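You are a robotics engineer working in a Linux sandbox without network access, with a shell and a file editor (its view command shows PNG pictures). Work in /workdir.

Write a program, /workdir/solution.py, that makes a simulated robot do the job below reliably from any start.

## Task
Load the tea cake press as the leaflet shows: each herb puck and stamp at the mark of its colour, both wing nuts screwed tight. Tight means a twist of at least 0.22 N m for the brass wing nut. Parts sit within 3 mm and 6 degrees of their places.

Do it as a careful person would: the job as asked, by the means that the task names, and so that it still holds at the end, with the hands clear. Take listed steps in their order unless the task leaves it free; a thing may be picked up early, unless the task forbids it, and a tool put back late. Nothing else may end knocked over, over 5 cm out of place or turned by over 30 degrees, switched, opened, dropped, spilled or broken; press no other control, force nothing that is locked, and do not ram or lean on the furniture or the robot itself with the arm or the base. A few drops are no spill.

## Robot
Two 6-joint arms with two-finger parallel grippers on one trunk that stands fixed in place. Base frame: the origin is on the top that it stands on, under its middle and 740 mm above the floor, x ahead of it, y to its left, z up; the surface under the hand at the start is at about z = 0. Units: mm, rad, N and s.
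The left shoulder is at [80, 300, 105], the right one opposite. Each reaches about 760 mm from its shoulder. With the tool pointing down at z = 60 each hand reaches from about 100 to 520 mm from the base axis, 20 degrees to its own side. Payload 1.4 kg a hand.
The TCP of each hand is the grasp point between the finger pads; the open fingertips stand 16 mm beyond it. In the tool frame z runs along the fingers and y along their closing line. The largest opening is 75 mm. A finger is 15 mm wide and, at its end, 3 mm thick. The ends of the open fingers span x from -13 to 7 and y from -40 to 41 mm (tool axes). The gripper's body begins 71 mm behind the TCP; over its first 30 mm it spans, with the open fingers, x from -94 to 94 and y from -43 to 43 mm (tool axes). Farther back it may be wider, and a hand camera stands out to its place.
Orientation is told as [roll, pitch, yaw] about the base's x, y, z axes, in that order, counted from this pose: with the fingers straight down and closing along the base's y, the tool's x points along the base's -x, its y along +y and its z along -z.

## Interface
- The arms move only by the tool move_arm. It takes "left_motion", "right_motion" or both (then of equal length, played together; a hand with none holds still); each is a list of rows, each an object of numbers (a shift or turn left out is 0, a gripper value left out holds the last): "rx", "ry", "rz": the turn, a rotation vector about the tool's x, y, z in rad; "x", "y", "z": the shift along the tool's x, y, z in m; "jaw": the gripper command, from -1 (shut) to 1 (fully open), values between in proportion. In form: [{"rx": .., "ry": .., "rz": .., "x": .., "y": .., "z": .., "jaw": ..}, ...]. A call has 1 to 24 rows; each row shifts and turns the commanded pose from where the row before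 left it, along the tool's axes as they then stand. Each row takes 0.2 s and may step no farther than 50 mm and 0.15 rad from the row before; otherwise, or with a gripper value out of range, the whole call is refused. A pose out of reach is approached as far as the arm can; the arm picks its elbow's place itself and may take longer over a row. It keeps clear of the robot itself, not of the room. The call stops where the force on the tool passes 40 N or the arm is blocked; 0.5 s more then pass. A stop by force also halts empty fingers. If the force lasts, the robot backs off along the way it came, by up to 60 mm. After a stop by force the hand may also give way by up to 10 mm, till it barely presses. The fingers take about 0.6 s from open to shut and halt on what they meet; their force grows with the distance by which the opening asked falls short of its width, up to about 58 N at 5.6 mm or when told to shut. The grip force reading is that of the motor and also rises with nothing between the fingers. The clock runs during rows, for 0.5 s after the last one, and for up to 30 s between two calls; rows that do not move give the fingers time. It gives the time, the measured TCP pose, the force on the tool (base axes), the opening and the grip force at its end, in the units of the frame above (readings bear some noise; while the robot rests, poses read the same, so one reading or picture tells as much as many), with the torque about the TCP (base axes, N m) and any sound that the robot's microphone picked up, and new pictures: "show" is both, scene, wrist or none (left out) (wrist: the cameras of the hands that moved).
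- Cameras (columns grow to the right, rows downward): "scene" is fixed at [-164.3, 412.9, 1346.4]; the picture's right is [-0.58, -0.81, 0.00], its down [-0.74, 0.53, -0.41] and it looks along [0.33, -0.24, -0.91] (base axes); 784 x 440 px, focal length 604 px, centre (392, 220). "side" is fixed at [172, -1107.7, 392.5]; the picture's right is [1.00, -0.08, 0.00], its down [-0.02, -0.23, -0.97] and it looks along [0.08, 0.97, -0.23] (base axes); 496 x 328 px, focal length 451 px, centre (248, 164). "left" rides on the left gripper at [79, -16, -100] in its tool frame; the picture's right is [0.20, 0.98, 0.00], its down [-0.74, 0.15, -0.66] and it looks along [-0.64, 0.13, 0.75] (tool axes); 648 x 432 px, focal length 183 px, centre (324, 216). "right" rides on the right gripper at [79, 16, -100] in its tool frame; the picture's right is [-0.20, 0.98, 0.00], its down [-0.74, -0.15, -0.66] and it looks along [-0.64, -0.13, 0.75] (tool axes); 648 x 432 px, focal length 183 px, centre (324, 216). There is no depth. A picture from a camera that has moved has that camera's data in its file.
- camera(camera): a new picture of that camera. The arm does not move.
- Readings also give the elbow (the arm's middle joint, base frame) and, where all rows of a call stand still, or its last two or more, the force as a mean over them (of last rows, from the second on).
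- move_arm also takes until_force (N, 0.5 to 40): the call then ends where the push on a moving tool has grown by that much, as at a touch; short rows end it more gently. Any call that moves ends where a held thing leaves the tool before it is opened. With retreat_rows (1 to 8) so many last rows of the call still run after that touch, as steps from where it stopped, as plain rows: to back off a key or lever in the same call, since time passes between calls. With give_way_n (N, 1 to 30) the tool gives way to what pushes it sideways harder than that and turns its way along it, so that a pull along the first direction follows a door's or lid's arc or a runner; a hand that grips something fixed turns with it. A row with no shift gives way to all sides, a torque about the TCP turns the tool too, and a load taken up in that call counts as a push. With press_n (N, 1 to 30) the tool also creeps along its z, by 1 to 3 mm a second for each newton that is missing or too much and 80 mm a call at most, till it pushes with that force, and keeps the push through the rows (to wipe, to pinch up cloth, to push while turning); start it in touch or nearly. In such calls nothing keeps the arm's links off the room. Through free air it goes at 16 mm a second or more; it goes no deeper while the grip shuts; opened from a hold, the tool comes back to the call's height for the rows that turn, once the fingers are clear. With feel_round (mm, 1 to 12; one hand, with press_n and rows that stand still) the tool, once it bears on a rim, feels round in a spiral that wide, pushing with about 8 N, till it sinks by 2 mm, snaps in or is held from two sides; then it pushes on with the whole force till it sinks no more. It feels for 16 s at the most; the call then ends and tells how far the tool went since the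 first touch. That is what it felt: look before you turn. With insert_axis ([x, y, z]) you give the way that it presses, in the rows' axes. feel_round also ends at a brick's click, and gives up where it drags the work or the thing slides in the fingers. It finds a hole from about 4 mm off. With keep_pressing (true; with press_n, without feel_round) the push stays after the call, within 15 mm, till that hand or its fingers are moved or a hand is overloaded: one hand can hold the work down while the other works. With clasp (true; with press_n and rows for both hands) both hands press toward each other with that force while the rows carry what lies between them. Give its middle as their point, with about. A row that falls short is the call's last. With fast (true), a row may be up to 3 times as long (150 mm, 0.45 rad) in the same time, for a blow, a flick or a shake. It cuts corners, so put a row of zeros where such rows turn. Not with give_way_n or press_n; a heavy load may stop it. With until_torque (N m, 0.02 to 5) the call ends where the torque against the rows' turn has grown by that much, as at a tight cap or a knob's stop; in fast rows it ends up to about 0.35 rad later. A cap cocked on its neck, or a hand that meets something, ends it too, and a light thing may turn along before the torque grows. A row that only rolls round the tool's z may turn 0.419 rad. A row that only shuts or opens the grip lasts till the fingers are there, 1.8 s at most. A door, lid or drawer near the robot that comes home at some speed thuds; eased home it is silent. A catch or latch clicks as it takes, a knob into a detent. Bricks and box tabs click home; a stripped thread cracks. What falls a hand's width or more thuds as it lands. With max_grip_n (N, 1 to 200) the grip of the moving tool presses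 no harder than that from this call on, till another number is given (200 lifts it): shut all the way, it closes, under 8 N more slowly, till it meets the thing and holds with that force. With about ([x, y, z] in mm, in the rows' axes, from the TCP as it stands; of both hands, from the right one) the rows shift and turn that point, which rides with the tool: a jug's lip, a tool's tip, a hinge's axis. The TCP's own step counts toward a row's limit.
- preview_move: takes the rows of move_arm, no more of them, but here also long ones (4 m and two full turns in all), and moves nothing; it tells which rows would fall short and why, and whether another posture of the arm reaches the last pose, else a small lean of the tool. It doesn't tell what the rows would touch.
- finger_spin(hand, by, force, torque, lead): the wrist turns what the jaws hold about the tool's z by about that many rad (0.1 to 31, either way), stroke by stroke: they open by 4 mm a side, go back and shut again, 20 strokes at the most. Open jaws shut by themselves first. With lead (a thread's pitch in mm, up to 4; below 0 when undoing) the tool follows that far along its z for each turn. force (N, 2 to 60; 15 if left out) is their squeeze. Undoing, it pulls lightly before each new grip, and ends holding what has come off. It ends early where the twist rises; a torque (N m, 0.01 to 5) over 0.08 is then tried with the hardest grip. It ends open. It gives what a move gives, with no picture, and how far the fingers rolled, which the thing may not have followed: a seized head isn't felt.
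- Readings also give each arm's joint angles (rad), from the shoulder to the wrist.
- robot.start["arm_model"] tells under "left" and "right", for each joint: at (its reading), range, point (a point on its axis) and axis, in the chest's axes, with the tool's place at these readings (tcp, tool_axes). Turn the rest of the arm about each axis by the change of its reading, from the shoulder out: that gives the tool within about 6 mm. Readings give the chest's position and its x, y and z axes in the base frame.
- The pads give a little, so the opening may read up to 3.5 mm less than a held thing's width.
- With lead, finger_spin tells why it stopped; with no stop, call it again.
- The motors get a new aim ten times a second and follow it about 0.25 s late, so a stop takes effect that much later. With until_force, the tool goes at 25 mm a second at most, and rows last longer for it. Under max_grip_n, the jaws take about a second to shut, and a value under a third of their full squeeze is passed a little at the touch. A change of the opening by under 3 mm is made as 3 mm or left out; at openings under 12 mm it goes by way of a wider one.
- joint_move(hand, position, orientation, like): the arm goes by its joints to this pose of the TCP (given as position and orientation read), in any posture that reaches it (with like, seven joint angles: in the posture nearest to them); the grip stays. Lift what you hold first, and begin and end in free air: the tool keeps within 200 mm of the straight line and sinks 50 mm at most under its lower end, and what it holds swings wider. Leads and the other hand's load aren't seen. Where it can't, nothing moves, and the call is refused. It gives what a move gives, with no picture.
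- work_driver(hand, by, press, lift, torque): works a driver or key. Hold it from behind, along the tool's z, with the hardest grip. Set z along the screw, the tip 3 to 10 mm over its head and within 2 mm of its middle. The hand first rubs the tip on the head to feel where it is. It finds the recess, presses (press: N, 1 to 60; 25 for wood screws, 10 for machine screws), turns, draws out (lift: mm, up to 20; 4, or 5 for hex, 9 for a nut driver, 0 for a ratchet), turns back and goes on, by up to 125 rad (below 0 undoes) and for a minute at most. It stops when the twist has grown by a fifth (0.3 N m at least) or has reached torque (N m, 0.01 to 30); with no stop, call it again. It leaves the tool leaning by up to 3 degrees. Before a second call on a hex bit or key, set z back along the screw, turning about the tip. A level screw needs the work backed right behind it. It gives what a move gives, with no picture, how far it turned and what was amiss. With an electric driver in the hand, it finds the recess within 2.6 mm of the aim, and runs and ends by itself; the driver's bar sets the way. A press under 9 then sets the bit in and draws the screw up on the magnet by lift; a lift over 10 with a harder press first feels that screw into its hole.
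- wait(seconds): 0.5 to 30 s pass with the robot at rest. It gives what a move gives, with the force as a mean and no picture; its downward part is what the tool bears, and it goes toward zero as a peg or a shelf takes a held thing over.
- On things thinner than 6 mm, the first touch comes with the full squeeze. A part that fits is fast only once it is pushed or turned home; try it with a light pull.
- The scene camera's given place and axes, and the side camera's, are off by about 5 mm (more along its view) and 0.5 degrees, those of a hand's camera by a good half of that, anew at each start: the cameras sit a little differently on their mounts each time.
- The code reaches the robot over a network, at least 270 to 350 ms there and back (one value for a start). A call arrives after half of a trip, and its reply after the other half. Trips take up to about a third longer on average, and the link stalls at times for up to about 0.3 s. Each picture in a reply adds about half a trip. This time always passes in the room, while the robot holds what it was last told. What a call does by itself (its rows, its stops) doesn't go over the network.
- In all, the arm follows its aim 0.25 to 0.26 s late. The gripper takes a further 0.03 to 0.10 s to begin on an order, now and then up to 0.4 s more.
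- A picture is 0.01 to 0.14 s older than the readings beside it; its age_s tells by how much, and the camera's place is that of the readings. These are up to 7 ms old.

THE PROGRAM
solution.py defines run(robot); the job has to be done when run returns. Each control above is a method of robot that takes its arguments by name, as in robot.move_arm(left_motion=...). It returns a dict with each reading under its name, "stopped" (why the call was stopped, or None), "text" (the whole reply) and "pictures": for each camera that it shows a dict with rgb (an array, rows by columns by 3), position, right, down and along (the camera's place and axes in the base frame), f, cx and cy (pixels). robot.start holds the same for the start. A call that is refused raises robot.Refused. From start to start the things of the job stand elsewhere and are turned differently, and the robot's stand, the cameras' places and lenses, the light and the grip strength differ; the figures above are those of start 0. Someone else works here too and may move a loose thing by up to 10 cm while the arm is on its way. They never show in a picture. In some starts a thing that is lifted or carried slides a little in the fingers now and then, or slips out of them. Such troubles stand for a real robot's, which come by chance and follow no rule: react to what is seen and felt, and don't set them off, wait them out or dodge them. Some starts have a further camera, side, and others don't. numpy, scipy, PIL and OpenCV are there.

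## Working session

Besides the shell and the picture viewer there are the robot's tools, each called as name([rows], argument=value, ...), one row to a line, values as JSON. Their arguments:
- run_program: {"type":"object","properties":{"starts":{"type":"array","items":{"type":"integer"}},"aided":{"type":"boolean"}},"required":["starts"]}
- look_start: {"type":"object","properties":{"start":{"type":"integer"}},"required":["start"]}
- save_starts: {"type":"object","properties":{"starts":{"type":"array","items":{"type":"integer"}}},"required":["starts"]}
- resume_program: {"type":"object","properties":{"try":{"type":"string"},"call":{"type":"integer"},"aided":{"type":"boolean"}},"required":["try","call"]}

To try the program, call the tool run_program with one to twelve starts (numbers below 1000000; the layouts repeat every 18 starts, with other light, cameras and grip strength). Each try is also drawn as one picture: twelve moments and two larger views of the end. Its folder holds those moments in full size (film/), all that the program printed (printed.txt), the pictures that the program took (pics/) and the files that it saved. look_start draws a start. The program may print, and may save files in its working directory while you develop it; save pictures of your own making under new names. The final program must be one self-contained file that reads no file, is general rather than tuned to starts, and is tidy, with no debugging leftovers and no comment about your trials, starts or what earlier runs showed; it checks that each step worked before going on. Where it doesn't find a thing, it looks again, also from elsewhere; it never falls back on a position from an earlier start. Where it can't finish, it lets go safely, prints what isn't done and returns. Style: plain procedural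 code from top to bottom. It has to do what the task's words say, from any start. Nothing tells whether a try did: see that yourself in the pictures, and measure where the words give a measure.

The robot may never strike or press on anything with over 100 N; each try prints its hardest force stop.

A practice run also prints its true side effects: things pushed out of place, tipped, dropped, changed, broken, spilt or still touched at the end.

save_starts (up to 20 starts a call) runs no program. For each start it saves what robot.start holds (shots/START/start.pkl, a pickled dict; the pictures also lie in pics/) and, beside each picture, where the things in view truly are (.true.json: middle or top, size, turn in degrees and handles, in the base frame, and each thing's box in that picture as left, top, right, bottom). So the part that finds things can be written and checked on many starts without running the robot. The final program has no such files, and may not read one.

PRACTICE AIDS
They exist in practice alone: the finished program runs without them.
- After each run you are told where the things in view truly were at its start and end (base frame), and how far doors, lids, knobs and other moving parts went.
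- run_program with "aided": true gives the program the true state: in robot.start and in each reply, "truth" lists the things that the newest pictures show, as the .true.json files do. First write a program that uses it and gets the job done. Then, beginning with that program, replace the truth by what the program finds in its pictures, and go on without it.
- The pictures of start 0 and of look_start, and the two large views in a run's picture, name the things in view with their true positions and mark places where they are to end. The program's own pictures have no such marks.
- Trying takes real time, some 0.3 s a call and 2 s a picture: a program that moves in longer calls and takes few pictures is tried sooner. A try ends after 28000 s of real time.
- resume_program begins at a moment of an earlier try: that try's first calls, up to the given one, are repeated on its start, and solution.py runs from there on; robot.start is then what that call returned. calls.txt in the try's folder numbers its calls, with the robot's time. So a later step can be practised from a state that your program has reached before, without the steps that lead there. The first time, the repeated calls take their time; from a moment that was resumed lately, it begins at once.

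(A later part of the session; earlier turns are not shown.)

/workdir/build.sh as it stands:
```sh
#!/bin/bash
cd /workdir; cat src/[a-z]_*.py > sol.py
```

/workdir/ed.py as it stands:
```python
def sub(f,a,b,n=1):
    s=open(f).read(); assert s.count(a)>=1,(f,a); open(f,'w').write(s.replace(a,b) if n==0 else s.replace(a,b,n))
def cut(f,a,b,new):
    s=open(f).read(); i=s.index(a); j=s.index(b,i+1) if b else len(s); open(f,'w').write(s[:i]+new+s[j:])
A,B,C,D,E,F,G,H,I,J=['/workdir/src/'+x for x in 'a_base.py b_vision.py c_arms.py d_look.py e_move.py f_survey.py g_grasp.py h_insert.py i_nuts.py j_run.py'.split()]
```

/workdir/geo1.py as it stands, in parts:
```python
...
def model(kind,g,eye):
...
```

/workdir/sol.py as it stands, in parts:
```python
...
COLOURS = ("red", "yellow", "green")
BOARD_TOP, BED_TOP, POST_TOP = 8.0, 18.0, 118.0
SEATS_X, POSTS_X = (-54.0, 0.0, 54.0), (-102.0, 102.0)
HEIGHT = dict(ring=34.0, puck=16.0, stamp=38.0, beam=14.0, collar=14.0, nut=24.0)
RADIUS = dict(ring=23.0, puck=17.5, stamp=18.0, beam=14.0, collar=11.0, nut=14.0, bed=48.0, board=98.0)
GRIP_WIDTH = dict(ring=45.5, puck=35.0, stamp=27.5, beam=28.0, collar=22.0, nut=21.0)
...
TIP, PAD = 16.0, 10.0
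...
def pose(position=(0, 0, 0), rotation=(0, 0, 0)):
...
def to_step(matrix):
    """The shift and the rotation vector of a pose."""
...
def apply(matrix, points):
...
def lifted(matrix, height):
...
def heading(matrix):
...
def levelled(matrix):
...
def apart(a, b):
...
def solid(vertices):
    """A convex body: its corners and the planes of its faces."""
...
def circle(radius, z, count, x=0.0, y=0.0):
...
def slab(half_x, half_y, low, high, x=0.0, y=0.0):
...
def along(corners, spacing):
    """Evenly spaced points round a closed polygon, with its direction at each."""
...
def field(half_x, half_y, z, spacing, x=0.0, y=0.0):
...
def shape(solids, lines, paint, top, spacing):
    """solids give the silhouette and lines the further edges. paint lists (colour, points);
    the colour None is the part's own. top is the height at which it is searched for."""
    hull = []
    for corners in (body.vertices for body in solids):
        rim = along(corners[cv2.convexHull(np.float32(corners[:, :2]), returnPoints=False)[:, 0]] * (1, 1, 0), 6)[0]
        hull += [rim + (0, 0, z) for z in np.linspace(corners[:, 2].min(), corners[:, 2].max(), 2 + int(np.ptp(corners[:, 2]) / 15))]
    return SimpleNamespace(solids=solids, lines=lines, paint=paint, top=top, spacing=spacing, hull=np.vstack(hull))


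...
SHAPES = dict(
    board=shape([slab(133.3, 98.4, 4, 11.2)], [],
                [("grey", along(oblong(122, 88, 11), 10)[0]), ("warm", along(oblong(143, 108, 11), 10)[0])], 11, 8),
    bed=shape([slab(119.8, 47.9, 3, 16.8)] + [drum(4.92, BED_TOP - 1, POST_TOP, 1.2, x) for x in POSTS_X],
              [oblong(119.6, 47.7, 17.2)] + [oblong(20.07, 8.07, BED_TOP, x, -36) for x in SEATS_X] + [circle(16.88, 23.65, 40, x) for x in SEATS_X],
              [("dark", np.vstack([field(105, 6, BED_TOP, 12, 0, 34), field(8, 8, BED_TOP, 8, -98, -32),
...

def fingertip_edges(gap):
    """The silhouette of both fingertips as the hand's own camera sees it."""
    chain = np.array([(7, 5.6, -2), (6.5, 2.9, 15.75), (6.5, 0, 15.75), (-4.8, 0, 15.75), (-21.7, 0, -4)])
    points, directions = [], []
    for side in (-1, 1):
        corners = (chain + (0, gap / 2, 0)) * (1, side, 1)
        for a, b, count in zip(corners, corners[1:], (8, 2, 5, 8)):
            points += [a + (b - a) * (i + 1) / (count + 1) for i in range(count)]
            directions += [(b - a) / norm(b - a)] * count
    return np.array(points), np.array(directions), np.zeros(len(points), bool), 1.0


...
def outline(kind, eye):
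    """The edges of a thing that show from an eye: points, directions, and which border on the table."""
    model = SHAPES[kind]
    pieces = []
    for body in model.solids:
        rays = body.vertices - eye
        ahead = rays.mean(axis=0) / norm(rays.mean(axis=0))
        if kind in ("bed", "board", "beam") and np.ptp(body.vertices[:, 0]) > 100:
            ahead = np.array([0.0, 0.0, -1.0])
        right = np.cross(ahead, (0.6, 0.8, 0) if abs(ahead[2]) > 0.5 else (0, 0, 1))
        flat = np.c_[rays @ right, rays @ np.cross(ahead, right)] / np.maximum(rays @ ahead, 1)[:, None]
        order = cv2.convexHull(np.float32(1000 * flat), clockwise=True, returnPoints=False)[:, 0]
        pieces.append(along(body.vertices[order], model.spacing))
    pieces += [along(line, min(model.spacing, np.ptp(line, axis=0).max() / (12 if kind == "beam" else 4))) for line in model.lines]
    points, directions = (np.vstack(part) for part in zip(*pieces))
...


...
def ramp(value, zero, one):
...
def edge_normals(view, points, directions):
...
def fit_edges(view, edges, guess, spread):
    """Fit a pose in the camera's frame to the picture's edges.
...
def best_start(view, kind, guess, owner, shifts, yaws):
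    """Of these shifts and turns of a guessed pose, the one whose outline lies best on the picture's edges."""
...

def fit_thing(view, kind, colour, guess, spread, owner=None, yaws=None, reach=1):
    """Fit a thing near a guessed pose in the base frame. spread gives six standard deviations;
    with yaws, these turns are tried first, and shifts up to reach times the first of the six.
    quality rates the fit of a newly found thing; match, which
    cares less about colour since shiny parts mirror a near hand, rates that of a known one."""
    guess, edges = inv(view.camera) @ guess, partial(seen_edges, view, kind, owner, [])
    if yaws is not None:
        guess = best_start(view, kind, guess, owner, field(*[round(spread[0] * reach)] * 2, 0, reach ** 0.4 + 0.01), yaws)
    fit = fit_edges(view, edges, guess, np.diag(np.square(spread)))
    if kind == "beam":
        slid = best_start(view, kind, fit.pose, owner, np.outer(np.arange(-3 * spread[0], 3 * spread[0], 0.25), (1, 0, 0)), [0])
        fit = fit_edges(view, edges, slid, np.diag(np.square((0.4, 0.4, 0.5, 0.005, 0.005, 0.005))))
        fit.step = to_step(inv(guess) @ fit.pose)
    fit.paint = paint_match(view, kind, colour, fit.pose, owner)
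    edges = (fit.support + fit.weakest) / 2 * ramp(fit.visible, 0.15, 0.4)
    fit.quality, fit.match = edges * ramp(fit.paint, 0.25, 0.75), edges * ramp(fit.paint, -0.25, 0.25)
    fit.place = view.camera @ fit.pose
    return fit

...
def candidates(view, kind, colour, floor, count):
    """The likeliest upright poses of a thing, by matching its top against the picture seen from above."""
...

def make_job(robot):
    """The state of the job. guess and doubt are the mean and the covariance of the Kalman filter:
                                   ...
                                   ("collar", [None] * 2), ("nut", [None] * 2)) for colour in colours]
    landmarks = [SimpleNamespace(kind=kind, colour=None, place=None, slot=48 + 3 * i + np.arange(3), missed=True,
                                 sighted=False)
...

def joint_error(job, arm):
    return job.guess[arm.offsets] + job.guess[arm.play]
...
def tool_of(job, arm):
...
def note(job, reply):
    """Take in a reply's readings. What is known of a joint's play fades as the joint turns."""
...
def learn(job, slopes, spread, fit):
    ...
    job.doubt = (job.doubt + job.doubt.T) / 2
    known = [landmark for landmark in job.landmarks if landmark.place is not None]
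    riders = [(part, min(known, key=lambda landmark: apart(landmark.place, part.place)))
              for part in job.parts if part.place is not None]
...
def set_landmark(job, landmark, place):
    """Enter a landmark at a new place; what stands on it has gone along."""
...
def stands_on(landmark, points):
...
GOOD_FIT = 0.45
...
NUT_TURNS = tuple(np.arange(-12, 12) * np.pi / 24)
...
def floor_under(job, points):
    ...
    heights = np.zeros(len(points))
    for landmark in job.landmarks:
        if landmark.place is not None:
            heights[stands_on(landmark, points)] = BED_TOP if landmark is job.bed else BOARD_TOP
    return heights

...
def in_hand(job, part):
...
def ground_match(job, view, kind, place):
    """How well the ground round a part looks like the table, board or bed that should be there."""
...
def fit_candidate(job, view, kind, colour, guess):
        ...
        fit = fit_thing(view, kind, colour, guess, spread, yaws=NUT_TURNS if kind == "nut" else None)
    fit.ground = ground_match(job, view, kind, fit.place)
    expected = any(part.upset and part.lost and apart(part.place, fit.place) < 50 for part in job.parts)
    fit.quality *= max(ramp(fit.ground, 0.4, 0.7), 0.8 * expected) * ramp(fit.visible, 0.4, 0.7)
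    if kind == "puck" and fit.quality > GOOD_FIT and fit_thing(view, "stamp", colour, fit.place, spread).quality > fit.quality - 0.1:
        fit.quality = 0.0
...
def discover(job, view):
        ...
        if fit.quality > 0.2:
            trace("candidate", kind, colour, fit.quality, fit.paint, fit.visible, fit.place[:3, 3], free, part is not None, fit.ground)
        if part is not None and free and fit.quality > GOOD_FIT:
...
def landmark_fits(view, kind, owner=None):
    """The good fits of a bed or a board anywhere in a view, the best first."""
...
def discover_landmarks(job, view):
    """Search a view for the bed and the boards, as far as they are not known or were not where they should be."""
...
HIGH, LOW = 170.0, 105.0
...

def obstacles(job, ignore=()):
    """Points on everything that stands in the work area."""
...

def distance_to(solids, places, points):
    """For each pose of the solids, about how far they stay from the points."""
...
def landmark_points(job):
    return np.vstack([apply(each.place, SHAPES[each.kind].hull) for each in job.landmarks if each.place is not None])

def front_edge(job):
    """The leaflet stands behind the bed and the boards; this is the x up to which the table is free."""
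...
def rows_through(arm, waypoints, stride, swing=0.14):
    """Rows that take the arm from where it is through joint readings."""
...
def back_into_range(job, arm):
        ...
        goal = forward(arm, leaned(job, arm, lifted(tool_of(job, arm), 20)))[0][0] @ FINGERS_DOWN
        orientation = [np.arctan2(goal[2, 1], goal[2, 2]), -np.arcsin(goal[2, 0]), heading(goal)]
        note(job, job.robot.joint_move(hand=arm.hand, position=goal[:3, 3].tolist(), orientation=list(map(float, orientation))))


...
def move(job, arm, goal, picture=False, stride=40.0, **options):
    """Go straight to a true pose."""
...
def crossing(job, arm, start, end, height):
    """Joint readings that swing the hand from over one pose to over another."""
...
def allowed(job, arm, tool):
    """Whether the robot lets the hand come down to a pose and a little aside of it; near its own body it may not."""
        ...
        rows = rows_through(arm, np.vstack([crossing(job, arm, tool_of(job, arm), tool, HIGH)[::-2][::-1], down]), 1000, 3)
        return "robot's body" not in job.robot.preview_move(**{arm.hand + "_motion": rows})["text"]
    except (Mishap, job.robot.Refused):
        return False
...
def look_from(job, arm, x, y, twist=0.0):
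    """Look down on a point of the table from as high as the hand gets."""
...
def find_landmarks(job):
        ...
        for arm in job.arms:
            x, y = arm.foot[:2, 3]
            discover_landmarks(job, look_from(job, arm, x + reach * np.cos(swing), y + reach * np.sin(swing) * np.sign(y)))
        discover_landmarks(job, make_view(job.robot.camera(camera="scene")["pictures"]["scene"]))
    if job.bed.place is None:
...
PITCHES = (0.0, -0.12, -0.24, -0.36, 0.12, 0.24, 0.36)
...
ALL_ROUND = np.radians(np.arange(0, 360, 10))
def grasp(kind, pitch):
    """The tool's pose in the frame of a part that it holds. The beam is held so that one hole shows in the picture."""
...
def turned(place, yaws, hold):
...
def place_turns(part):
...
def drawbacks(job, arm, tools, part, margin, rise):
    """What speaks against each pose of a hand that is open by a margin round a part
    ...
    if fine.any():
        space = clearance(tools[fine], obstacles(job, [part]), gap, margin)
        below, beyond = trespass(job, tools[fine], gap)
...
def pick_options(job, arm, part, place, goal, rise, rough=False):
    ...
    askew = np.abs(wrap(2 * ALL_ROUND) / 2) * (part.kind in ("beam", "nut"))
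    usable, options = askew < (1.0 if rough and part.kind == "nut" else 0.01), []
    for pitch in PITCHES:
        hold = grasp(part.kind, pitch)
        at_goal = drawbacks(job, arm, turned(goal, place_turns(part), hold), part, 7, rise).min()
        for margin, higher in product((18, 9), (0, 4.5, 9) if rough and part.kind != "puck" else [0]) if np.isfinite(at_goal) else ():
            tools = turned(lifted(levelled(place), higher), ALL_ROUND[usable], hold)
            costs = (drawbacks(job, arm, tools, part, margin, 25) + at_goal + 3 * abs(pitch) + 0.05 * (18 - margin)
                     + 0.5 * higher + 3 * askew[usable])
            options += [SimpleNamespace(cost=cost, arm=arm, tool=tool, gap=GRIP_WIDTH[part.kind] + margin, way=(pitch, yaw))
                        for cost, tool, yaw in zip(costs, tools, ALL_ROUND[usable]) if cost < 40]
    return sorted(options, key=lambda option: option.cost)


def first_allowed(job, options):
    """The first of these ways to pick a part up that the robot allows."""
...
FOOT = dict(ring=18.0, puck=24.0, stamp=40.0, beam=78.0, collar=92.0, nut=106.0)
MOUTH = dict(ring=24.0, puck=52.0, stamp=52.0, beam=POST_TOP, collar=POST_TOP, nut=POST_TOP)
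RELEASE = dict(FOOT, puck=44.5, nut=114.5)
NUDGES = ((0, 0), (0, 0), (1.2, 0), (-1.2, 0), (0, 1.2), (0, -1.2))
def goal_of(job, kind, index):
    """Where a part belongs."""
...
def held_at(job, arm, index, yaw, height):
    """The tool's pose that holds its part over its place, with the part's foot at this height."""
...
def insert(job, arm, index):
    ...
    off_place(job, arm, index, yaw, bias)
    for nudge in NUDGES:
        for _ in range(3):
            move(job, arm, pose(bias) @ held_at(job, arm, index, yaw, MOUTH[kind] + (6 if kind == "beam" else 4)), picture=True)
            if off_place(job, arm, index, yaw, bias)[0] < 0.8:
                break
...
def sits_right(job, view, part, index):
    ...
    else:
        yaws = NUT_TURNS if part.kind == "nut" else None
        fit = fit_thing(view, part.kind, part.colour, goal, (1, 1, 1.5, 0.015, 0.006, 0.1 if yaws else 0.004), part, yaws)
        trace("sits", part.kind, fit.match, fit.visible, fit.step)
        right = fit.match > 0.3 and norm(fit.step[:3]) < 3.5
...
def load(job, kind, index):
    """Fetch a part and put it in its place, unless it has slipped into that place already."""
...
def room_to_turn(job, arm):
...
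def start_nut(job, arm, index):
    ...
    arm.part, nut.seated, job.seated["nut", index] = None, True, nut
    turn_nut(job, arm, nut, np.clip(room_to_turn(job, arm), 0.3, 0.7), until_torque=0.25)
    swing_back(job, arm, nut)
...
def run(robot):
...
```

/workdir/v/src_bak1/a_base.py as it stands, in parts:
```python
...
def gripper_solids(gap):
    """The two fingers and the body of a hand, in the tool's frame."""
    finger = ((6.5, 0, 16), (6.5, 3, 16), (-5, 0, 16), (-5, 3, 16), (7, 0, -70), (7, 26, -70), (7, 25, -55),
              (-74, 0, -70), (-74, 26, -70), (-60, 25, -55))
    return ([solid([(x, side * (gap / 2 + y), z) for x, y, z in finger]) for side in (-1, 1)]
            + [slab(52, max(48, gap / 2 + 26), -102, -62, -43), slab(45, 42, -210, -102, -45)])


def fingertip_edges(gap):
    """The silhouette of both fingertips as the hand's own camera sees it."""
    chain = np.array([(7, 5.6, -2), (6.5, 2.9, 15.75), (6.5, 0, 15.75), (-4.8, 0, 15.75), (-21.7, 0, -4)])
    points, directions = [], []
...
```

```bash
cd /workdir && python - <<'P'
from ed import *
sub(E,'''        return "robot's body" not in job.robot.preview_move(**{arm.hand + "_motion": rows})["text"]
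''','''        verdict = job.robot.preview_move(**{arm.hand + "_motion": rows})["text"]
        return "fall short" not in verdict or "meet the other arm" in verdict
''')
sub(I,'np.clip(room_to_turn(job, arm), 0.3, 0.7)','np.clip(room_to_turn(job, arm) + 0.3, 0.02, 0.7)')
P
./build.sh; awk 'length>120 {print FILENAME": "FNR": "$0}' src/*.py | grep -v "trace("
```

```text
src/a_base.py: 160:         hull += [rim + (0, 0, z) for z in np.linspace(corners[:, 2].min(), corners[:, 2].max(), 2 + int(np.ptp(corners[:, 2]) / 15))]
src/a_base.py: 172:               [oblong(119.6, 47.7, 17.2)] + [oblong(20.07, 8.07, BED_TOP, x, -36) for x in SEATS_X] + [circle(16.88, 23.65, 40, x) for x in SEATS_X],
src/a_base.py: 201:                              [(colour, apply(tilt, np.vstack([circle(*each, 20) for each in circles]))) for colour, circles in paint],
src/a_base.py: 213:     ("nut", [90, 140, 180], 18, 47.5, list(product((5.27, 10.45), (0, 13.9))), [("yellow", [(10.6, 7), (8, 0), (8, 14)])]))}
src/a_base.py: 218:     """The two fingers and the body of a hand, in the tool's frame; with travel, all that the fingers sweep as they shut so far."""
src/a_base.py: 221:     return ([solid([(x, side * (each / 2 + y), z) for x, y, z in finger for each in (gap, gap - travel)]) for side in (-1, 1)]
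src/a_base.py: 268:     pieces += [along(line, min(model.spacing, np.ptp(line, axis=0).max() / (12 if kind == "beam" else 4))) for line in model.lines]
src/b_vision.py: 74:     for each, thing, relative in [(kind, owner, np.eye(4))] + [(part.kind, part, inv(owner.place) @ part.place) for part in riders]:
src/b_vision.py: 150:         best = np.arange(len(points)), (ratings * strength ** 0.25 * np.exp(-0.5 * (offsets / reach) ** 2)).argmax(axis=1)
src/b_vision.py: 188:             pixels, _, normals = edge_normals(view, apply(place, points) + shifts[:, None], directions @ place[:3, :3].T)
src/b_vision.py: 203:         guess = best_start(view, kind, guess, owner, field(*[round(spread[0] * reach)] * 2, 0, reach ** 0.4 + 0.01), yaws)
src/b_vision.py: 206:         slid = best_start(view, kind, fit.pose, owner, np.outer(np.arange(-3 * spread[0], 3 * spread[0], 0.25), (1, 0, 0)), [0])
src/b_vision.py: 247:     edges, paint = (cv2.GaussianBlur(np.float32(valid * each), (0, 0), RADIUS[kind] / 4) for each in (slope / (slope + 12), paint))
src/c_arms.py: 76:     parts = [SimpleNamespace(role=kind, kind=kind, colour=colour, place=None, upset=False, rest=None, lost=True, seated=False, tried=[],
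src/c_arms.py: 190:     return (np.abs(apply(inv(landmark.place), points)[:, :2]) < ((120, 48) if landmark.kind == "bed" else (133, 98))).all(axis=1)
src/d_look.py: 77:     fit = fit_edges(view, partial(seen_edges, view, landmark.kind, landmark, riders), inv(view.camera) @ landmark.place, spread)
src/d_look.py: 88:         guesses = [guess for guess in landmark_fits(view, landmark.kind, landmark) if apart(guess.place, landmark.place) < 130]
src/d_look.py: 157:     if kind == "puck" and fit.quality > GOOD_FIT and fit_thing(view, "stamp", colour, fit.place, spread).quality > fit.quality - 0.1:
src/d_look.py: 173:         guesses = [(role, guess) for guess in candidates(view, role, colour, BOARD_TOP, 3 if colour or role == "beam" else 8)]
src/d_look.py: 188:     fits = [fit_thing(view, kind, None, guess, (8, 8, 8, 0.02, 0.02, 0.06), owner) for guess in candidates(view, kind, None, 0, 4)]
src/d_look.py: 206:     for landmark in sorted((each for each in job.landmarks if each.place is not None), key=lambda each: apart(each.place, tool)):
src/e_move.py: 7: ROBOT = np.vstack([circle(radius, z, 24, x, y) for x, y, radius, top in ((0, 0, 65, 330), (60, 300, 55, 150), (60, -300, 55, 150))
src/e_move.py: 15:                       if thing.place is not None and not any(thing is other for other in [*held, *ignore])] + [np.zeros((0, 3))])
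src/e_move.py: 46:     return (floors - points[..., 2]).max(axis=1), (points[..., 0] - 0.3 * points[..., 2]).max(axis=1) - front_edge(job) - 20
src/e_move.py: 77:     """An arm follows no rows while a joint is pushed past the end of its range; lift the hand out of that by the joints."""
src/e_move.py: 84:         note(job, job.robot.joint_move(hand=arm.hand, position=goal[:3, 3].tolist(), orientation=list(map(float, orientation))))
src/e_move.py: 178:         rows = rows_through(arm, np.vstack([crossing(job, arm, tool_of(job, arm), tool, HIGH)[::-2][::-1], down]), 1000, 3)
src/f_survey.py: 25:             discover_landmarks(job, look_from(job, arm, x + reach * np.cos(swing), y + reach * np.sin(swing) * np.sign(y)))
src/g_grasp.py: 34:         costs[fine] = (2 * ramp(room[fine], 0.25, 0.04) ** 2 + 4 * ramp(space, 12, 0) ** 2 + 3 * np.maximum(1.5 - space, 0)
src/g_grasp.py: 36:     return costs + sum(4 * (np.abs((tools - tool)[:, :3] / (0.3, 0.3, 0.3, 8)).max(axis=(1, 2)) < 1) for tool in part.tried)
src/g_grasp.py: 44:     return next((yaws[i] for i in np.argsort(costs) if np.isfinite(costs[i]) and allowed(job, arm, tools[i])), yaws[costs.argmin()])
src/g_grasp.py: 55:         for margin, higher in product((18, 9), (0, 4.5, 9) if rough and part.kind != "puck" else [0]) if np.isfinite(at_goal) else ():
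src/g_grasp.py: 59:             options += [SimpleNamespace(cost=cost, arm=arm, tool=tool, gap=GRIP_WIDTH[part.kind] + margin, way=(pitch, yaw))
src/g_grasp.py: 110:         go(job, arm, lifted(tool, max(planned[2, 3] + HEIGHT[part.kind] + TIP - tool[2, 3], 0) + (4 if look else 24)), picture=True)
src/g_grasp.py: 155:     room = np.array([(norm(points[:, :2] - spot[:2], axis=1) - 50 * ramp(points[:, 2], 50, 110)).min() for spot in grid])
src/g_grasp.py: 183:         options.append(SimpleNamespace(cost=cost, arm=arm, tool=tool, gap=GRIP_WIDTH[part.kind] + margin, way=(pitch, flip),
src/h_insert.py: 22:     return lifted(goal_of(job, kind, index), RELEASE[kind] - FOOT[kind] + 6 * (kind == "puck")), MOUTH[kind] - RELEASE[kind] + 8
src/h_insert.py: 79:             move(job, arm, pose(bias) @ held_at(job, arm, index, yaw, MOUTH[kind] + (6 if kind == "beam" else 4)), picture=True)
src/h_insert.py: 114:         fit = fit_thing(view, part.kind, part.colour, goal, (1, 1, 1.5, 0.015, 0.006, 0.1 if yaws else 0.004), part, yaws)
```

```bash
cd /workdir && cat > t_replay.py <<'P'
"""replay a logged run against the present program; reports the first differing call"""
import sys,pickle,cv2,numpy as np,importlib,time
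mod=importlib.import_module(sys.argv[2] if len(sys.argv)>2 else 'sol')
L=pickle.load(open(f'runs/{sys.argv[1]}/log.pkl','rb'))
def dec(r):
    r=dict(r); r['pictures']={k:dict(q,rgb=cv2.imdecode(q['rgb'],1)) for k,q in r['pictures'].items()}; return r
def same(a,b):
    if isinstance(a,dict): return a.keys()==b.keys() and all(same(a[k],b[k]) for k in a)
    if isinstance(a,(list,tuple)): return len(a)==len(b) and all(map(same,a,b))
    if isinstance(a,(str,bool)): return a==b
    return abs(a-b)<2e-5
class R:
    Refused=type('Refused',(Exception,),{}); start=dec(L[0]); n=0
    def __getattr__(s,name):
        def f(**k):
            s.n+=1; r=L[s.n]
            if r['call'][1]!=name or not same(k,r['call'][2]): print('DIFFERS at',s.n,name,str(k)[:300],'\n',str(r['call'])[:300]); sys.exit()
            return dec(r)
        return f
r=R(); mod.run(r); print('same through',r.n,'of',len(L)-2,'cpu %.0f'%time.process_time())
P
python - <<'P'
from ed import *
sub(A,'''        rim = along(corners[cv2.convexHull(np.float32(corners[:, :2]), returnPoints=False)[:, 0]] * (1, 1, 0), 6)[0]
        hull += [rim + (0, 0, z) for z in np.linspace(corners[:, 2].min(), corners[:, 2].max(), 2 + int(np.ptp(corners[:, 2]) / 15))]
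''','''        rim = along(corners[cv2.convexHull(np.float32(corners[:, :2]), returnPoints=False)[:, 0]] * (1, 1, 0), 6)[0]
        low, high = corners[:, 2].min(), corners[:, 2].max()
        hull += [rim + (0, 0, z) for z in np.linspace(low, high, 2 + int((high - low) / 15))]
''')
sub(A,'''    """solids give the silhouette and lines the further edges. paint lists (colour, points);
    the colour None is the part's own. top is the height at which it is searched for."""''','''    """A thing's model. solids give the silhouette and lines the further edges, sampled at this spacing.
    paint lists (colour, points); the colour None is the part's own. top is the height at which it is searched for."""''')
sub(A,'''for x in SEATS_X] + [circle(16.88, 23.65, 40, x) for x in SEATS_X],''','''for x in SEATS_X]
              + [circle(16.88, 23.65, 40, x) for x in SEATS_X],''')
sub(A,'''np.vstack([circle(*each, 20) for each in circles]))) for colour, circles in paint],''','''np.vstack([circle(*each, 20) for each in circles])))
                              for colour, circles in paint],''')
sub(A,'''list(product((5.27, 10.45), (0, 13.9))), [("yellow",''','''list(product((5.27, 10.45), (0, 13.9))),
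     [("yellow",''')
cut(A,'''    """The two fingers and the body of a hand, in''','''def fingertip_edges''','''    """The two fingers and the body of a hand, in the tool's frame.
    With travel, the fingers are all that they sweep as they shut so far."""
    finger = ((6.5, 0, 16), (6.5, 3, 16), (-5, 0, 16), (-5, 3, 16), (7, 0, -70), (7, 26, -70), (7, 25, -55),
              (-74, 0, -70), (-74, 26, -70), (-60, 25, -55))
    fingers = [solid([(x, side * (each / 2 + y), z) for x, y, z in finger for each in (gap, gap - travel)])
               for side in (-1, 1)]
    return fingers + [slab(52, max(48, gap / 2 + 26), -102, -62, -43), slab(45, 42, -210, -102, -45)]


''')
sub(A,'''    pieces += [along(line, min(model.spacing, np.ptp(line, axis=0).max() / (12 if kind == "beam" else 4))) for line in model.lines]
''','''    for line in model.lines:
        pieces.append(along(line, min(model.spacing, np.ptp(line, axis=0).max() / (12 if kind == "beam" else 4))))
''')
sub(B,'''    pieces = []
    for each, thing, relative in [(kind, owner, np.eye(4))] + [(part.kind, part, inv(owner.place) @ part.place) for part in riders]:
''','''    members = [(kind, owner, np.eye(4))] + [(part.kind, part, inv(owner.place) @ part.place) for part in riders]
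    pieces = []
    for each, thing, relative in members:
''')
sub(B,'''        best = np.arange(len(points)), (ratings * strength ** 0.25 * np.exp(-0.5 * (offsets / reach) ** 2)).argmax(axis=1)
''','''        appeal = ratings * strength ** 0.25 * np.exp(-0.5 * (offsets / reach) ** 2)
        best = np.arange(len(points)), appeal.argmax(axis=1)
''')
sub(B,'''            pixels, _, normals = edge_normals(view, apply(place, points) + shifts[:, None], directions @ place[:3, :3].T)
''','''            shifted = apply(place, points) + shifts[:, None]
            pixels, _, normals = edge_normals(view, shifted, directions @ place[:3, :3].T)
''')
cut(B,'''def fit_thing(''','''    fit.paint = paint_match''','''def fit_thing(view, kind, colour, guess, spread, owner=None, yaws=None, reach=1):
    """Fit a thing near a guessed pose in the base frame.

    spread gives six standard deviations. With yaws, these turns are tried first, along with shifts of up to
    reach times the first of the six. The result's quality rates the fit of a newly found thing. Its match rates
    that of a known one, and cares less about colour since shiny parts mirror a near hand.
    """
    guess, edges = inv(view.camera) @ guess, partial(seen_edges, view, kind, owner, [])
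    if yaws is not None:
        half = round(spread[0] * reach)
        guess = best_start(view, kind, guess, owner, field(half, half, 0, reach ** 0.4 + 0.01), yaws)
    fit = fit_edges(view, edges, guess, np.diag(np.square(spread)))
    if kind == "beam":
        lengthwise = np.outer(np.arange(-3 * spread[0], 3 * spread[0], 0.25), (1, 0, 0))
        slid = best_start(view, kind, fit.pose, owner, lengthwise, [0])
        fit = fit_edges(view, edges, slid, np.diag(np.square((0.4, 0.4, 0.5, 0.005, 0.005, 0.005))))
        fit.step = to_step(inv(guess) @ fit.pose)
''')
sub(B,'''    edges = (fit.support + fit.weakest) / 2 * ramp(fit.visible, 0.15, 0.4)
    fit.quality, fit.match = edges * ramp(fit.paint, 0.25, 0.75), edges * ramp(fit.paint, -0.25, 0.25)
''','''    outlined = (fit.support + fit.weakest) / 2 * ramp(fit.visible, 0.15, 0.4)
    fit.quality, fit.match = outlined * ramp(fit.paint, 0.25, 0.75), outlined * ramp(fit.paint, -0.25, 0.25)
''')
sub(B,'''    edges, paint = (cv2.GaussianBlur(np.float32(valid * each), (0, 0), RADIUS[kind] / 4) for each in (slope / (slope + 12), paint))
''','''    edges, paint = (cv2.GaussianBlur(np.float32(valid * each), (0, 0), RADIUS[kind] / 4)
                    for each in (slope / (slope + 12), paint))
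''')
cut(C,'''    parts = [SimpleNamespace(role=kind''','''    landmarks = [''','''    parts = [make_part(role, colour)
             for role, colours in (("ring", [None] * 3), ("puck", COLOURS), ("stamp", COLOURS), ("beam", [None]),
                                   ("collar", [None] * 2), ("nut", [None] * 2)) for colour in colours]
''')
sub(C,'''def make_job(robot):''','''def make_part(role, colour):
    """A part's state. Its kind is its role unless it has fallen over, which it may have once it is upset.
    rest is where it was picked up; tried lists the failed grips; turned and starts follow a nut down its thread."""
    return SimpleNamespace(role=role, kind=role, colour=colour, place=None, lost=True, upset=False, seated=False,
                           rest=None, tried=[], turned=0.0, starts=[])


def make_job(robot):''')
sub(C,'''    return (np.abs(apply(inv(landmark.place), points)[:, :2]) < ((120, 48) if landmark.kind == "bed" else (133, 98))).all(axis=1)
''','''    half_size = (120, 48) if landmark.kind == "bed" else (133, 98)
    return (np.abs(apply(inv(landmark.place), points)[:, :2]) < half_size).all(axis=1)
''')
sub(D,'''    fit = fit_edges(view, partial(seen_edges, view, landmark.kind, landmark, riders), inv(view.camera) @ landmark.place, spread)
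''','''    edges = partial(seen_edges, view, landmark.kind, landmark, riders)
    fit = fit_edges(view, edges, inv(view.camera) @ landmark.place, spread)
''')
sub(D,'''        guesses = [guess for guess in landmark_fits(view, landmark.kind, landmark) if apart(guess.place, landmark.place) < 130]
        if guesses and guesses[0].support > fit.support + 0.12:
            set_landmark(job, landmark, guesses[0].place)
''','''        near = [each for each in landmark_fits(view, landmark.kind, landmark) if apart(each.place, landmark.place) < 130]
        if near and near[0].support > fit.support + 0.12:
            set_landmark(job, landmark, near[0].place)
'''.replace("        near = [each for each in landmark_fits(view, landmark.kind, landmark) if apart(each.place, landmark.place) < 130]\n","        near = [each for each in landmark_fits(view, landmark.kind, landmark)\n                if apart(each.place, landmark.place) < 130]\n"))
sub(D,'''    if kind == "puck" and fit.quality > GOOD_FIT and fit_thing(view, "stamp", colour, fit.place, spread).quality > fit.quality - 0.1:
        fit.quality = 0.0
''','''    if kind == "puck" and fit.quality > GOOD_FIT:
        as_stamp = fit_thing(view, "stamp", colour, fit.place, spread)
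        fit.quality *= as_stamp.quality <= fit.quality - 0.1
''')
sub(D,'''        guesses = [(role, guess) for guess in candidates(view, role, colour, BOARD_TOP, 3 if colour or role == "beam" else 8)]
''','''        count = 3 if colour or role == "beam" else 8
        guesses = [(role, guess) for guess in candidates(view, role, colour, BOARD_TOP, count)]
''')
sub(D,'''(8, 8, 8, 0.02, 0.02, 0.06), owner) for guess in candidates''','''(8, 8, 8, 0.02, 0.02, 0.06), owner)
            for guess in candidates''')
sub(D,'''    for landmark in sorted((each for each in job.landmarks if each.place is not None), key=lambda each: apart(each.place, tool)):
''','''    for landmark in sorted(known_landmarks(job), key=lambda each: apart(each.place, tool)):
''')
sub(D,'''    for landmark in job.landmarks:
        if landmark.place is not None:
            heights[stands_on(landmark, points)] = BED_TOP if landmark is job.bed else BOARD_TOP
''','''    for landmark in known_landmarks(job):
        heights[stands_on(landmark, points)] = BED_TOP if landmark is job.bed else BOARD_TOP
''')
sub(C,'''    known = [landmark for landmark in job.landmarks if landmark.place is not None]
''','''    known = known_landmarks(job)
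''')
sub(C,'''def joint_error(''','''def known_landmarks(job):
    return [landmark for landmark in job.landmarks if landmark.place is not None]


def joint_error(''')
sub(E,'''for each in job.landmarks if each.place is not None])''','''for each in known_landmarks(job)])''')
sub(E,'''ROBOT = np.vstack([circle(radius, z, 24, x, y) for x, y, radius, top in ((0, 0, 65, 330), (60, 300, 55, 150), (60, -300, 55, 150))
                   for z in range(0, top, 25)])''','''ROBOT = np.vstack([circle(radius, z, 24, x, y)
                   for x, y, radius, top in ((0, 0, 65, 330), (60, 300, 55, 150), (60, -300, 55, 150))
                   for z in range(0, top, 25)])''')
cut(E,'''def obstacles(''','''def distance_to''','''def obstacles(job, but=None):
    """Points on everything that stands in the work area, but for one part."""
    things = [thing for thing in job.parts + job.landmarks
              if thing.place is not None and thing is not but and not in_hand(job, thing)]
    return np.vstack([apply(thing.place, SHAPES[thing.kind].hull) for thing in things] + [np.zeros((0, 3))])


''')
sub(G,'obstacles(job, [part])','obstacles(job, part)',0)
sub(E,'''    return (floors - points[..., 2]).max(axis=1), (points[..., 0] - 0.3 * points[..., 2]).max(axis=1) - front_edge(job) - 20
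''','''    beyond = points[..., 0] - 0.3 * points[..., 2] - front_edge(job) - 20
    return (floors - points[..., 2]).max(axis=1), beyond.max(axis=1)
''')
sub(E,'''    """An arm follows no rows while a joint is pushed past the end of its range; lift the hand out of that by the joints."""''','''    """An arm follows no rows while a joint is past the end of its range; lift the hand out of that by the joints."""''')
sub(E,'''        orientation = [np.arctan2(goal[2, 1], goal[2, 2]), -np.arcsin(goal[2, 0]), heading(goal)]
        note(job, job.robot.joint_move(hand=arm.hand, position=goal[:3, 3].tolist(), orientation=list(map(float, orientation))))
''','''        orientation = np.array([np.arctan2(goal[2, 1], goal[2, 2]), -np.arcsin(goal[2, 0]), heading(goal)])
        note(job, job.robot.joint_move(hand=arm.hand, position=goal[:3, 3].tolist(), orientation=orientation.tolist()))
''')
sub(E,'''        rows = rows_through(arm, np.vstack([crossing(job, arm, tool_of(job, arm), tool, HIGH)[::-2][::-1], down]), 1000, 3)
''','''        over = crossing(job, arm, tool_of(job, arm), tool, HIGH)[::-2][::-1]
        rows = rows_through(arm, np.vstack([over, down]), 1000, 3)
''')
sub(F,'''            x, y = arm.foot[:2, 3]
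            discover_landmarks(job, look_from(job, arm, x + reach * np.cos(swing), y + reach * np.sin(swing) * np.sign(y)))
''','''            spot = arm.foot[:2, 3] + reach * np.array([np.cos(swing), np.sin(swing) * np.sign(arm.foot[1, 3])])
            discover_landmarks(job, look_from(job, arm, *spot))
''')
sub(G,'''        costs[fine] = (2 * ramp(room[fine], 0.25, 0.04) ** 2 + 4 * ramp(space, 12, 0) ** 2 + 3 * np.maximum(1.5 - space, 0)
                       + 3 * np.maximum(below + 1, 0) + 0.1 * np.maximum(beyond, 0) + 0.3 * np.abs(angles[fine, 5]))
    return costs + sum(4 * (np.abs((tools - tool)[:, :3] / (0.3, 0.3, 0.3, 8)).max(axis=(1, 2)) < 1) for tool in part.tried)
''','''        costs[fine] = (2 * ramp(room[fine], 0.25, 0.04) ** 2 + 0.3 * np.abs(angles[fine, 5])
                       + 4 * ramp(space, 12, 0) ** 2 + 3 * np.maximum(1.5 - space, 0)
                       + 3 * np.maximum(below + 1, 0) + 0.1 * np.maximum(beyond, 0))
    for failed in part.tried:
        costs += 4 * (np.abs((tools - failed)[:, :3] / (0.3, 0.3, 0.3, 8)).max(axis=(1, 2)) < 1)
    return costs
''')
sub(G,'''    return next((yaws[i] for i in np.argsort(costs) if np.isfinite(costs[i]) and allowed(job, arm, tools[i])), yaws[costs.argmin()])
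''','''    for i in np.argsort(costs):
        if np.isfinite(costs[i]) and allowed(job, arm, tools[i]):
            return yaws[i]
    return yaws[costs.argmin()]
''')
cut(G,'''    usable, options = askew''','''    return sorted(options''','''    usable, options = askew < (1.0 if rough and part.kind == "nut" else 0.01), []
    heights = (0, 4.5, 9) if rough and part.kind != "puck" else (0,)
    for pitch in PITCHES:
        hold = grasp(part.kind, pitch)
        at_goal = drawbacks(job, arm, turned(goal, place_turns(part), hold), part, 7, rise).min()
        if not np.isfinite(at_goal):
            continue
        for margin, higher in product((18, 9), heights):
            tools, gap = turned(lifted(levelled(place), higher), ALL_ROUND[usable], hold), GRIP_WIDTH[part.kind] + margin
            costs = (drawbacks(job, arm, tools, part, margin, 25) + at_goal + 3 * abs(pitch) + 0.05 * (18 - margin)
                     + 0.5 * higher + 3 * askew[usable])
            options += [SimpleNamespace(cost=cost, arm=arm, tool=tool, gap=gap, way=(pitch, yaw))
                        for cost, tool, yaw in zip(costs, tools, ALL_ROUND[usable]) if cost < 40]
'''.replace('''            tools, gap = turned(lifted(levelled(place), higher), ALL_ROUND[usable], hold), GRIP_WIDTH[part.kind] + margin
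''','''            gap = GRIP_WIDTH[part.kind] + margin
            tools = turned(lifted(levelled(place), higher), ALL_ROUND[usable], hold)
'''))
sub(G,'''        go(job, arm, lifted(tool, max(planned[2, 3] + HEIGHT[part.kind] + TIP - tool[2, 3], 0) + (4 if look else 24)), picture=True)
''','''        to_top = max(planned[2, 3] + HEIGHT[kind] + TIP - tool[2, 3], 0)
        go(job, arm, lifted(tool, to_top + (4 if look else 24)), picture=True)
''')
sub(G,'''    room = np.array([(norm(points[:, :2] - spot[:2], axis=1) - 50 * ramp(points[:, 2], 50, 110)).min() for spot in grid])
''','''    berth = 50 * ramp(points[:, 2], 50, 110)
    room = np.array([(norm(points[:, :2] - spot[:2], axis=1) - berth).min() for spot in grid])
''')
sub(G,'''        options.append(SimpleNamespace(cost=cost, arm=arm, tool=tool, gap=GRIP_WIDTH[part.kind] + margin, way=(pitch, flip),
                                       tilt=''','''        options.append(SimpleNamespace(cost=cost, arm=arm, tool=tool, gap=GRIP_WIDTH[part.kind] + margin,
                                       way=(pitch, flip), tilt=''')
sub(H,'''    return lifted(goal_of(job, kind, index), RELEASE[kind] - FOOT[kind] + 6 * (kind == "puck")), MOUTH[kind] - RELEASE[kind] + 8
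''','''    place = lifted(goal_of(job, kind, index), RELEASE[kind] - FOOT[kind] + 6 * (kind == "puck"))
    return place, MOUTH[kind] - RELEASE[kind] + 8
''')
sub(H,'''    for nudge in NUDGES:
        for _ in range(3):
            move(job, arm, pose(bias) @ held_at(job, arm, index, yaw, MOUTH[kind] + (6 if kind == "beam" else 4)), picture=True)
''','''    hover = MOUTH[kind] + (6 if kind == "beam" else 4)
    for nudge in NUDGES:
        for _ in range(3):
            move(job, arm, pose(bias) @ held_at(job, arm, index, yaw, hover), picture=True)
''')
sub(H,'''        yaws = NUT_TURNS if part.kind == "nut" else None
        fit = fit_thing(view, part.kind, part.colour, goal, (1, 1, 1.5, 0.015, 0.006, 0.1 if yaws else 0.004), part, yaws)
''','''        yaws, yaw_spread = (NUT_TURNS, 0.1) if part.kind == "nut" else (None, 0.004)
        fit = fit_thing(view, part.kind, part.colour, goal, (1, 1, 1.5, 0.015, 0.006, yaw_spread), part, yaws)
''')
sub(D,'''    fit.ground = ground_match(job, view, kind, fit.place)
    expected = any(part.upset and part.lost and apart(part.place, fit.place) < 50 for part in job.parts)
    fit.quality *= max(ramp(fit.ground, 0.4, 0.7), 0.8 * expected) * ramp(fit.visible, 0.4, 0.7)
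''','''    grounded = ramp(ground_match(job, view, kind, fit.place), 0.4, 0.7)
    expected = any(part.upset and part.lost and apart(part.place, fit.place) < 50 for part in job.parts)
    fit.quality *= max(grounded, 0.8 * expected) * ramp(fit.visible, 0.4, 0.7)
''')
sub(D,', free, part is not None, fit.ground)',', free, part is not None)')
P
./build.sh; awk 'length>120 {print FILENAME": "FNR": "$0}' src/*.py | grep -v "trace("; (python t_replay.py 033_start142 & python t_replay.py 033_start134; wait)
```

```text
The press is loaded and both wing nuts are tight.
same through 439 of 439 cpu 61
Mishap at 65 s: the ring is not where or how it was.
Mishap at 71 s: the ring is not where or how it was.
Mishap at 230 s: the stamp slipped out of the fingers.
Mishap at 280 s: the stamp slipped out of the fingers.
The press is loaded and both wing nuts are tight.
same through 424 of 424 cpu 67
```

```bash
cd /workdir && for f in runs/0*/trace.txt; do grep -B3 "MISHAP.*slipped" $f | grep "> move\|MISHAP" | tail -n 20 | cut -c1-190 | sed "s|^|${f:5:12} |"; done | grep -v "^031\|^030\|^029" | head -60
```

```text
022_start36/ 136 > move_arm left 2  [372.7 438.2 43.3] F [0.2 -1.2 -4.1] Mz 0.01 gap 27.60 58.00 
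022_start36/ 137 > move_arm left 19  [373.2 437.8 148.6] F [-0.3 0.2 0.2] Mz 0.02 gap 0.00 43.20 stopped in row 5 (left hand): the held thing left the tool; the commanded pose is now the measured one
022_start36/ 137 MISHAP the beam slipped out of the fingers
025_start65/ 128 > move_arm left 2  [305.5 -43.7 64.4] F [-0.4 0.3 -2.5] Mz -0.02 gap 26.20 38.00 
025_start65/ 129 > move_arm left 20  [275.6 -18.4 152.7] F [0.1 -1.1 -0.8] Mz 0.00 gap 0.00 0.00 stopped in row 6 (left hand): the held thing left the tool; the commanded pose is now the measured one hea
025_start65/ 129 MISHAP the stamp slipped out of the fingers
025_start65/ 155 > move_arm left 2  [325.9 357.1 48.4] F [-0.7 -0.2 -4.9] Mz -0.02 gap 27.60 58.40 
025_start65/ 156 > move_arm left 21  [323.8 354.5 112.4] F [-1.3 0.1 -1.1] Mz 0.00 gap 0.00 44.80 stopped in row 3 (left hand): the held thing left the tool; the commanded pose is now the measured one
025_start65/ 156 MISHAP the beam slipped out of the fingers
027_start101 11 > move_arm left 2  [202.8 399.8 59.2] F [-0.3 0.5 -2.6] Mz -0.02 gap 44.40 34.60 
027_start101 13 > move_arm left 24  [263.6 201.3 170.2] F [-1.3 0.8 -2.9] Mz 0.03 gap 44.40 33.80 
027_start101 14 > move_arm left 12  [223.8 102.9 71.3] F [1.1 -0.9 1.7] Mz -0.01 gap 28.10 0.00 stopped in row 12 (left hand): the held thing left the tool; the commanded pose is now the measured one
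027_start101 14 MISHAP the ring slipped out of the fingers
027_start101 385 > move_arm right 2  [146.9 -267.6 49.6] F [0.7 -0.2 -2.9] Mz -0.02 gap 19.60 57.80 
027_start101 386 > move_arm right 20  [244.3 -119.9 151.7] F [0.0 0.1 -0.3] Mz -0.02 gap 0.00 44.80 stopped in row 12 (right hand): the held thing left the tool; the commanded pose is now the measured on
027_start101 386 MISHAP the nut slipped out of the fingers
033_start142 100 > move_arm right 2  [248.5 -220.4 64.2] F [0.5 0.2 -2.3] Mz 0.00 gap 26.10 36.10 
033_start142 101 > move_arm left 20  [198.7 462.8 172.6] F [0.0 -1.4 -1.5] Mz -0.02 gap 42.50 0.20 
033_start142 102 > move_arm right 24  [252.0 -215.8 173.4] F [0.3 1.0 1.3] Mz 0.00 gap 0.00 43.50 stopped in row 5 (right hand): the held thing left the tool; the commanded pose is now the measured one
033_start142 102 MISHAP the stamp slipped out of the fingers
033_start142 124 > move_arm right 1 {'max_grip_n': 40} [313.6 -272.1 43.2] F [0.1 0.4 -0.2] Mz -0.02 gap 26.10 37.90 
033_start142 125 > move_arm right 2  [313.5 -272.8 62.6] F [-0.8 0.4 0.0] Mz 0.00 gap 10.50 0.10 stopped in row 2 (right hand): the held thing left the tool; the commanded pose is now the measured one
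033_start142 125 MISHAP the stamp slipped out of the fingers
```

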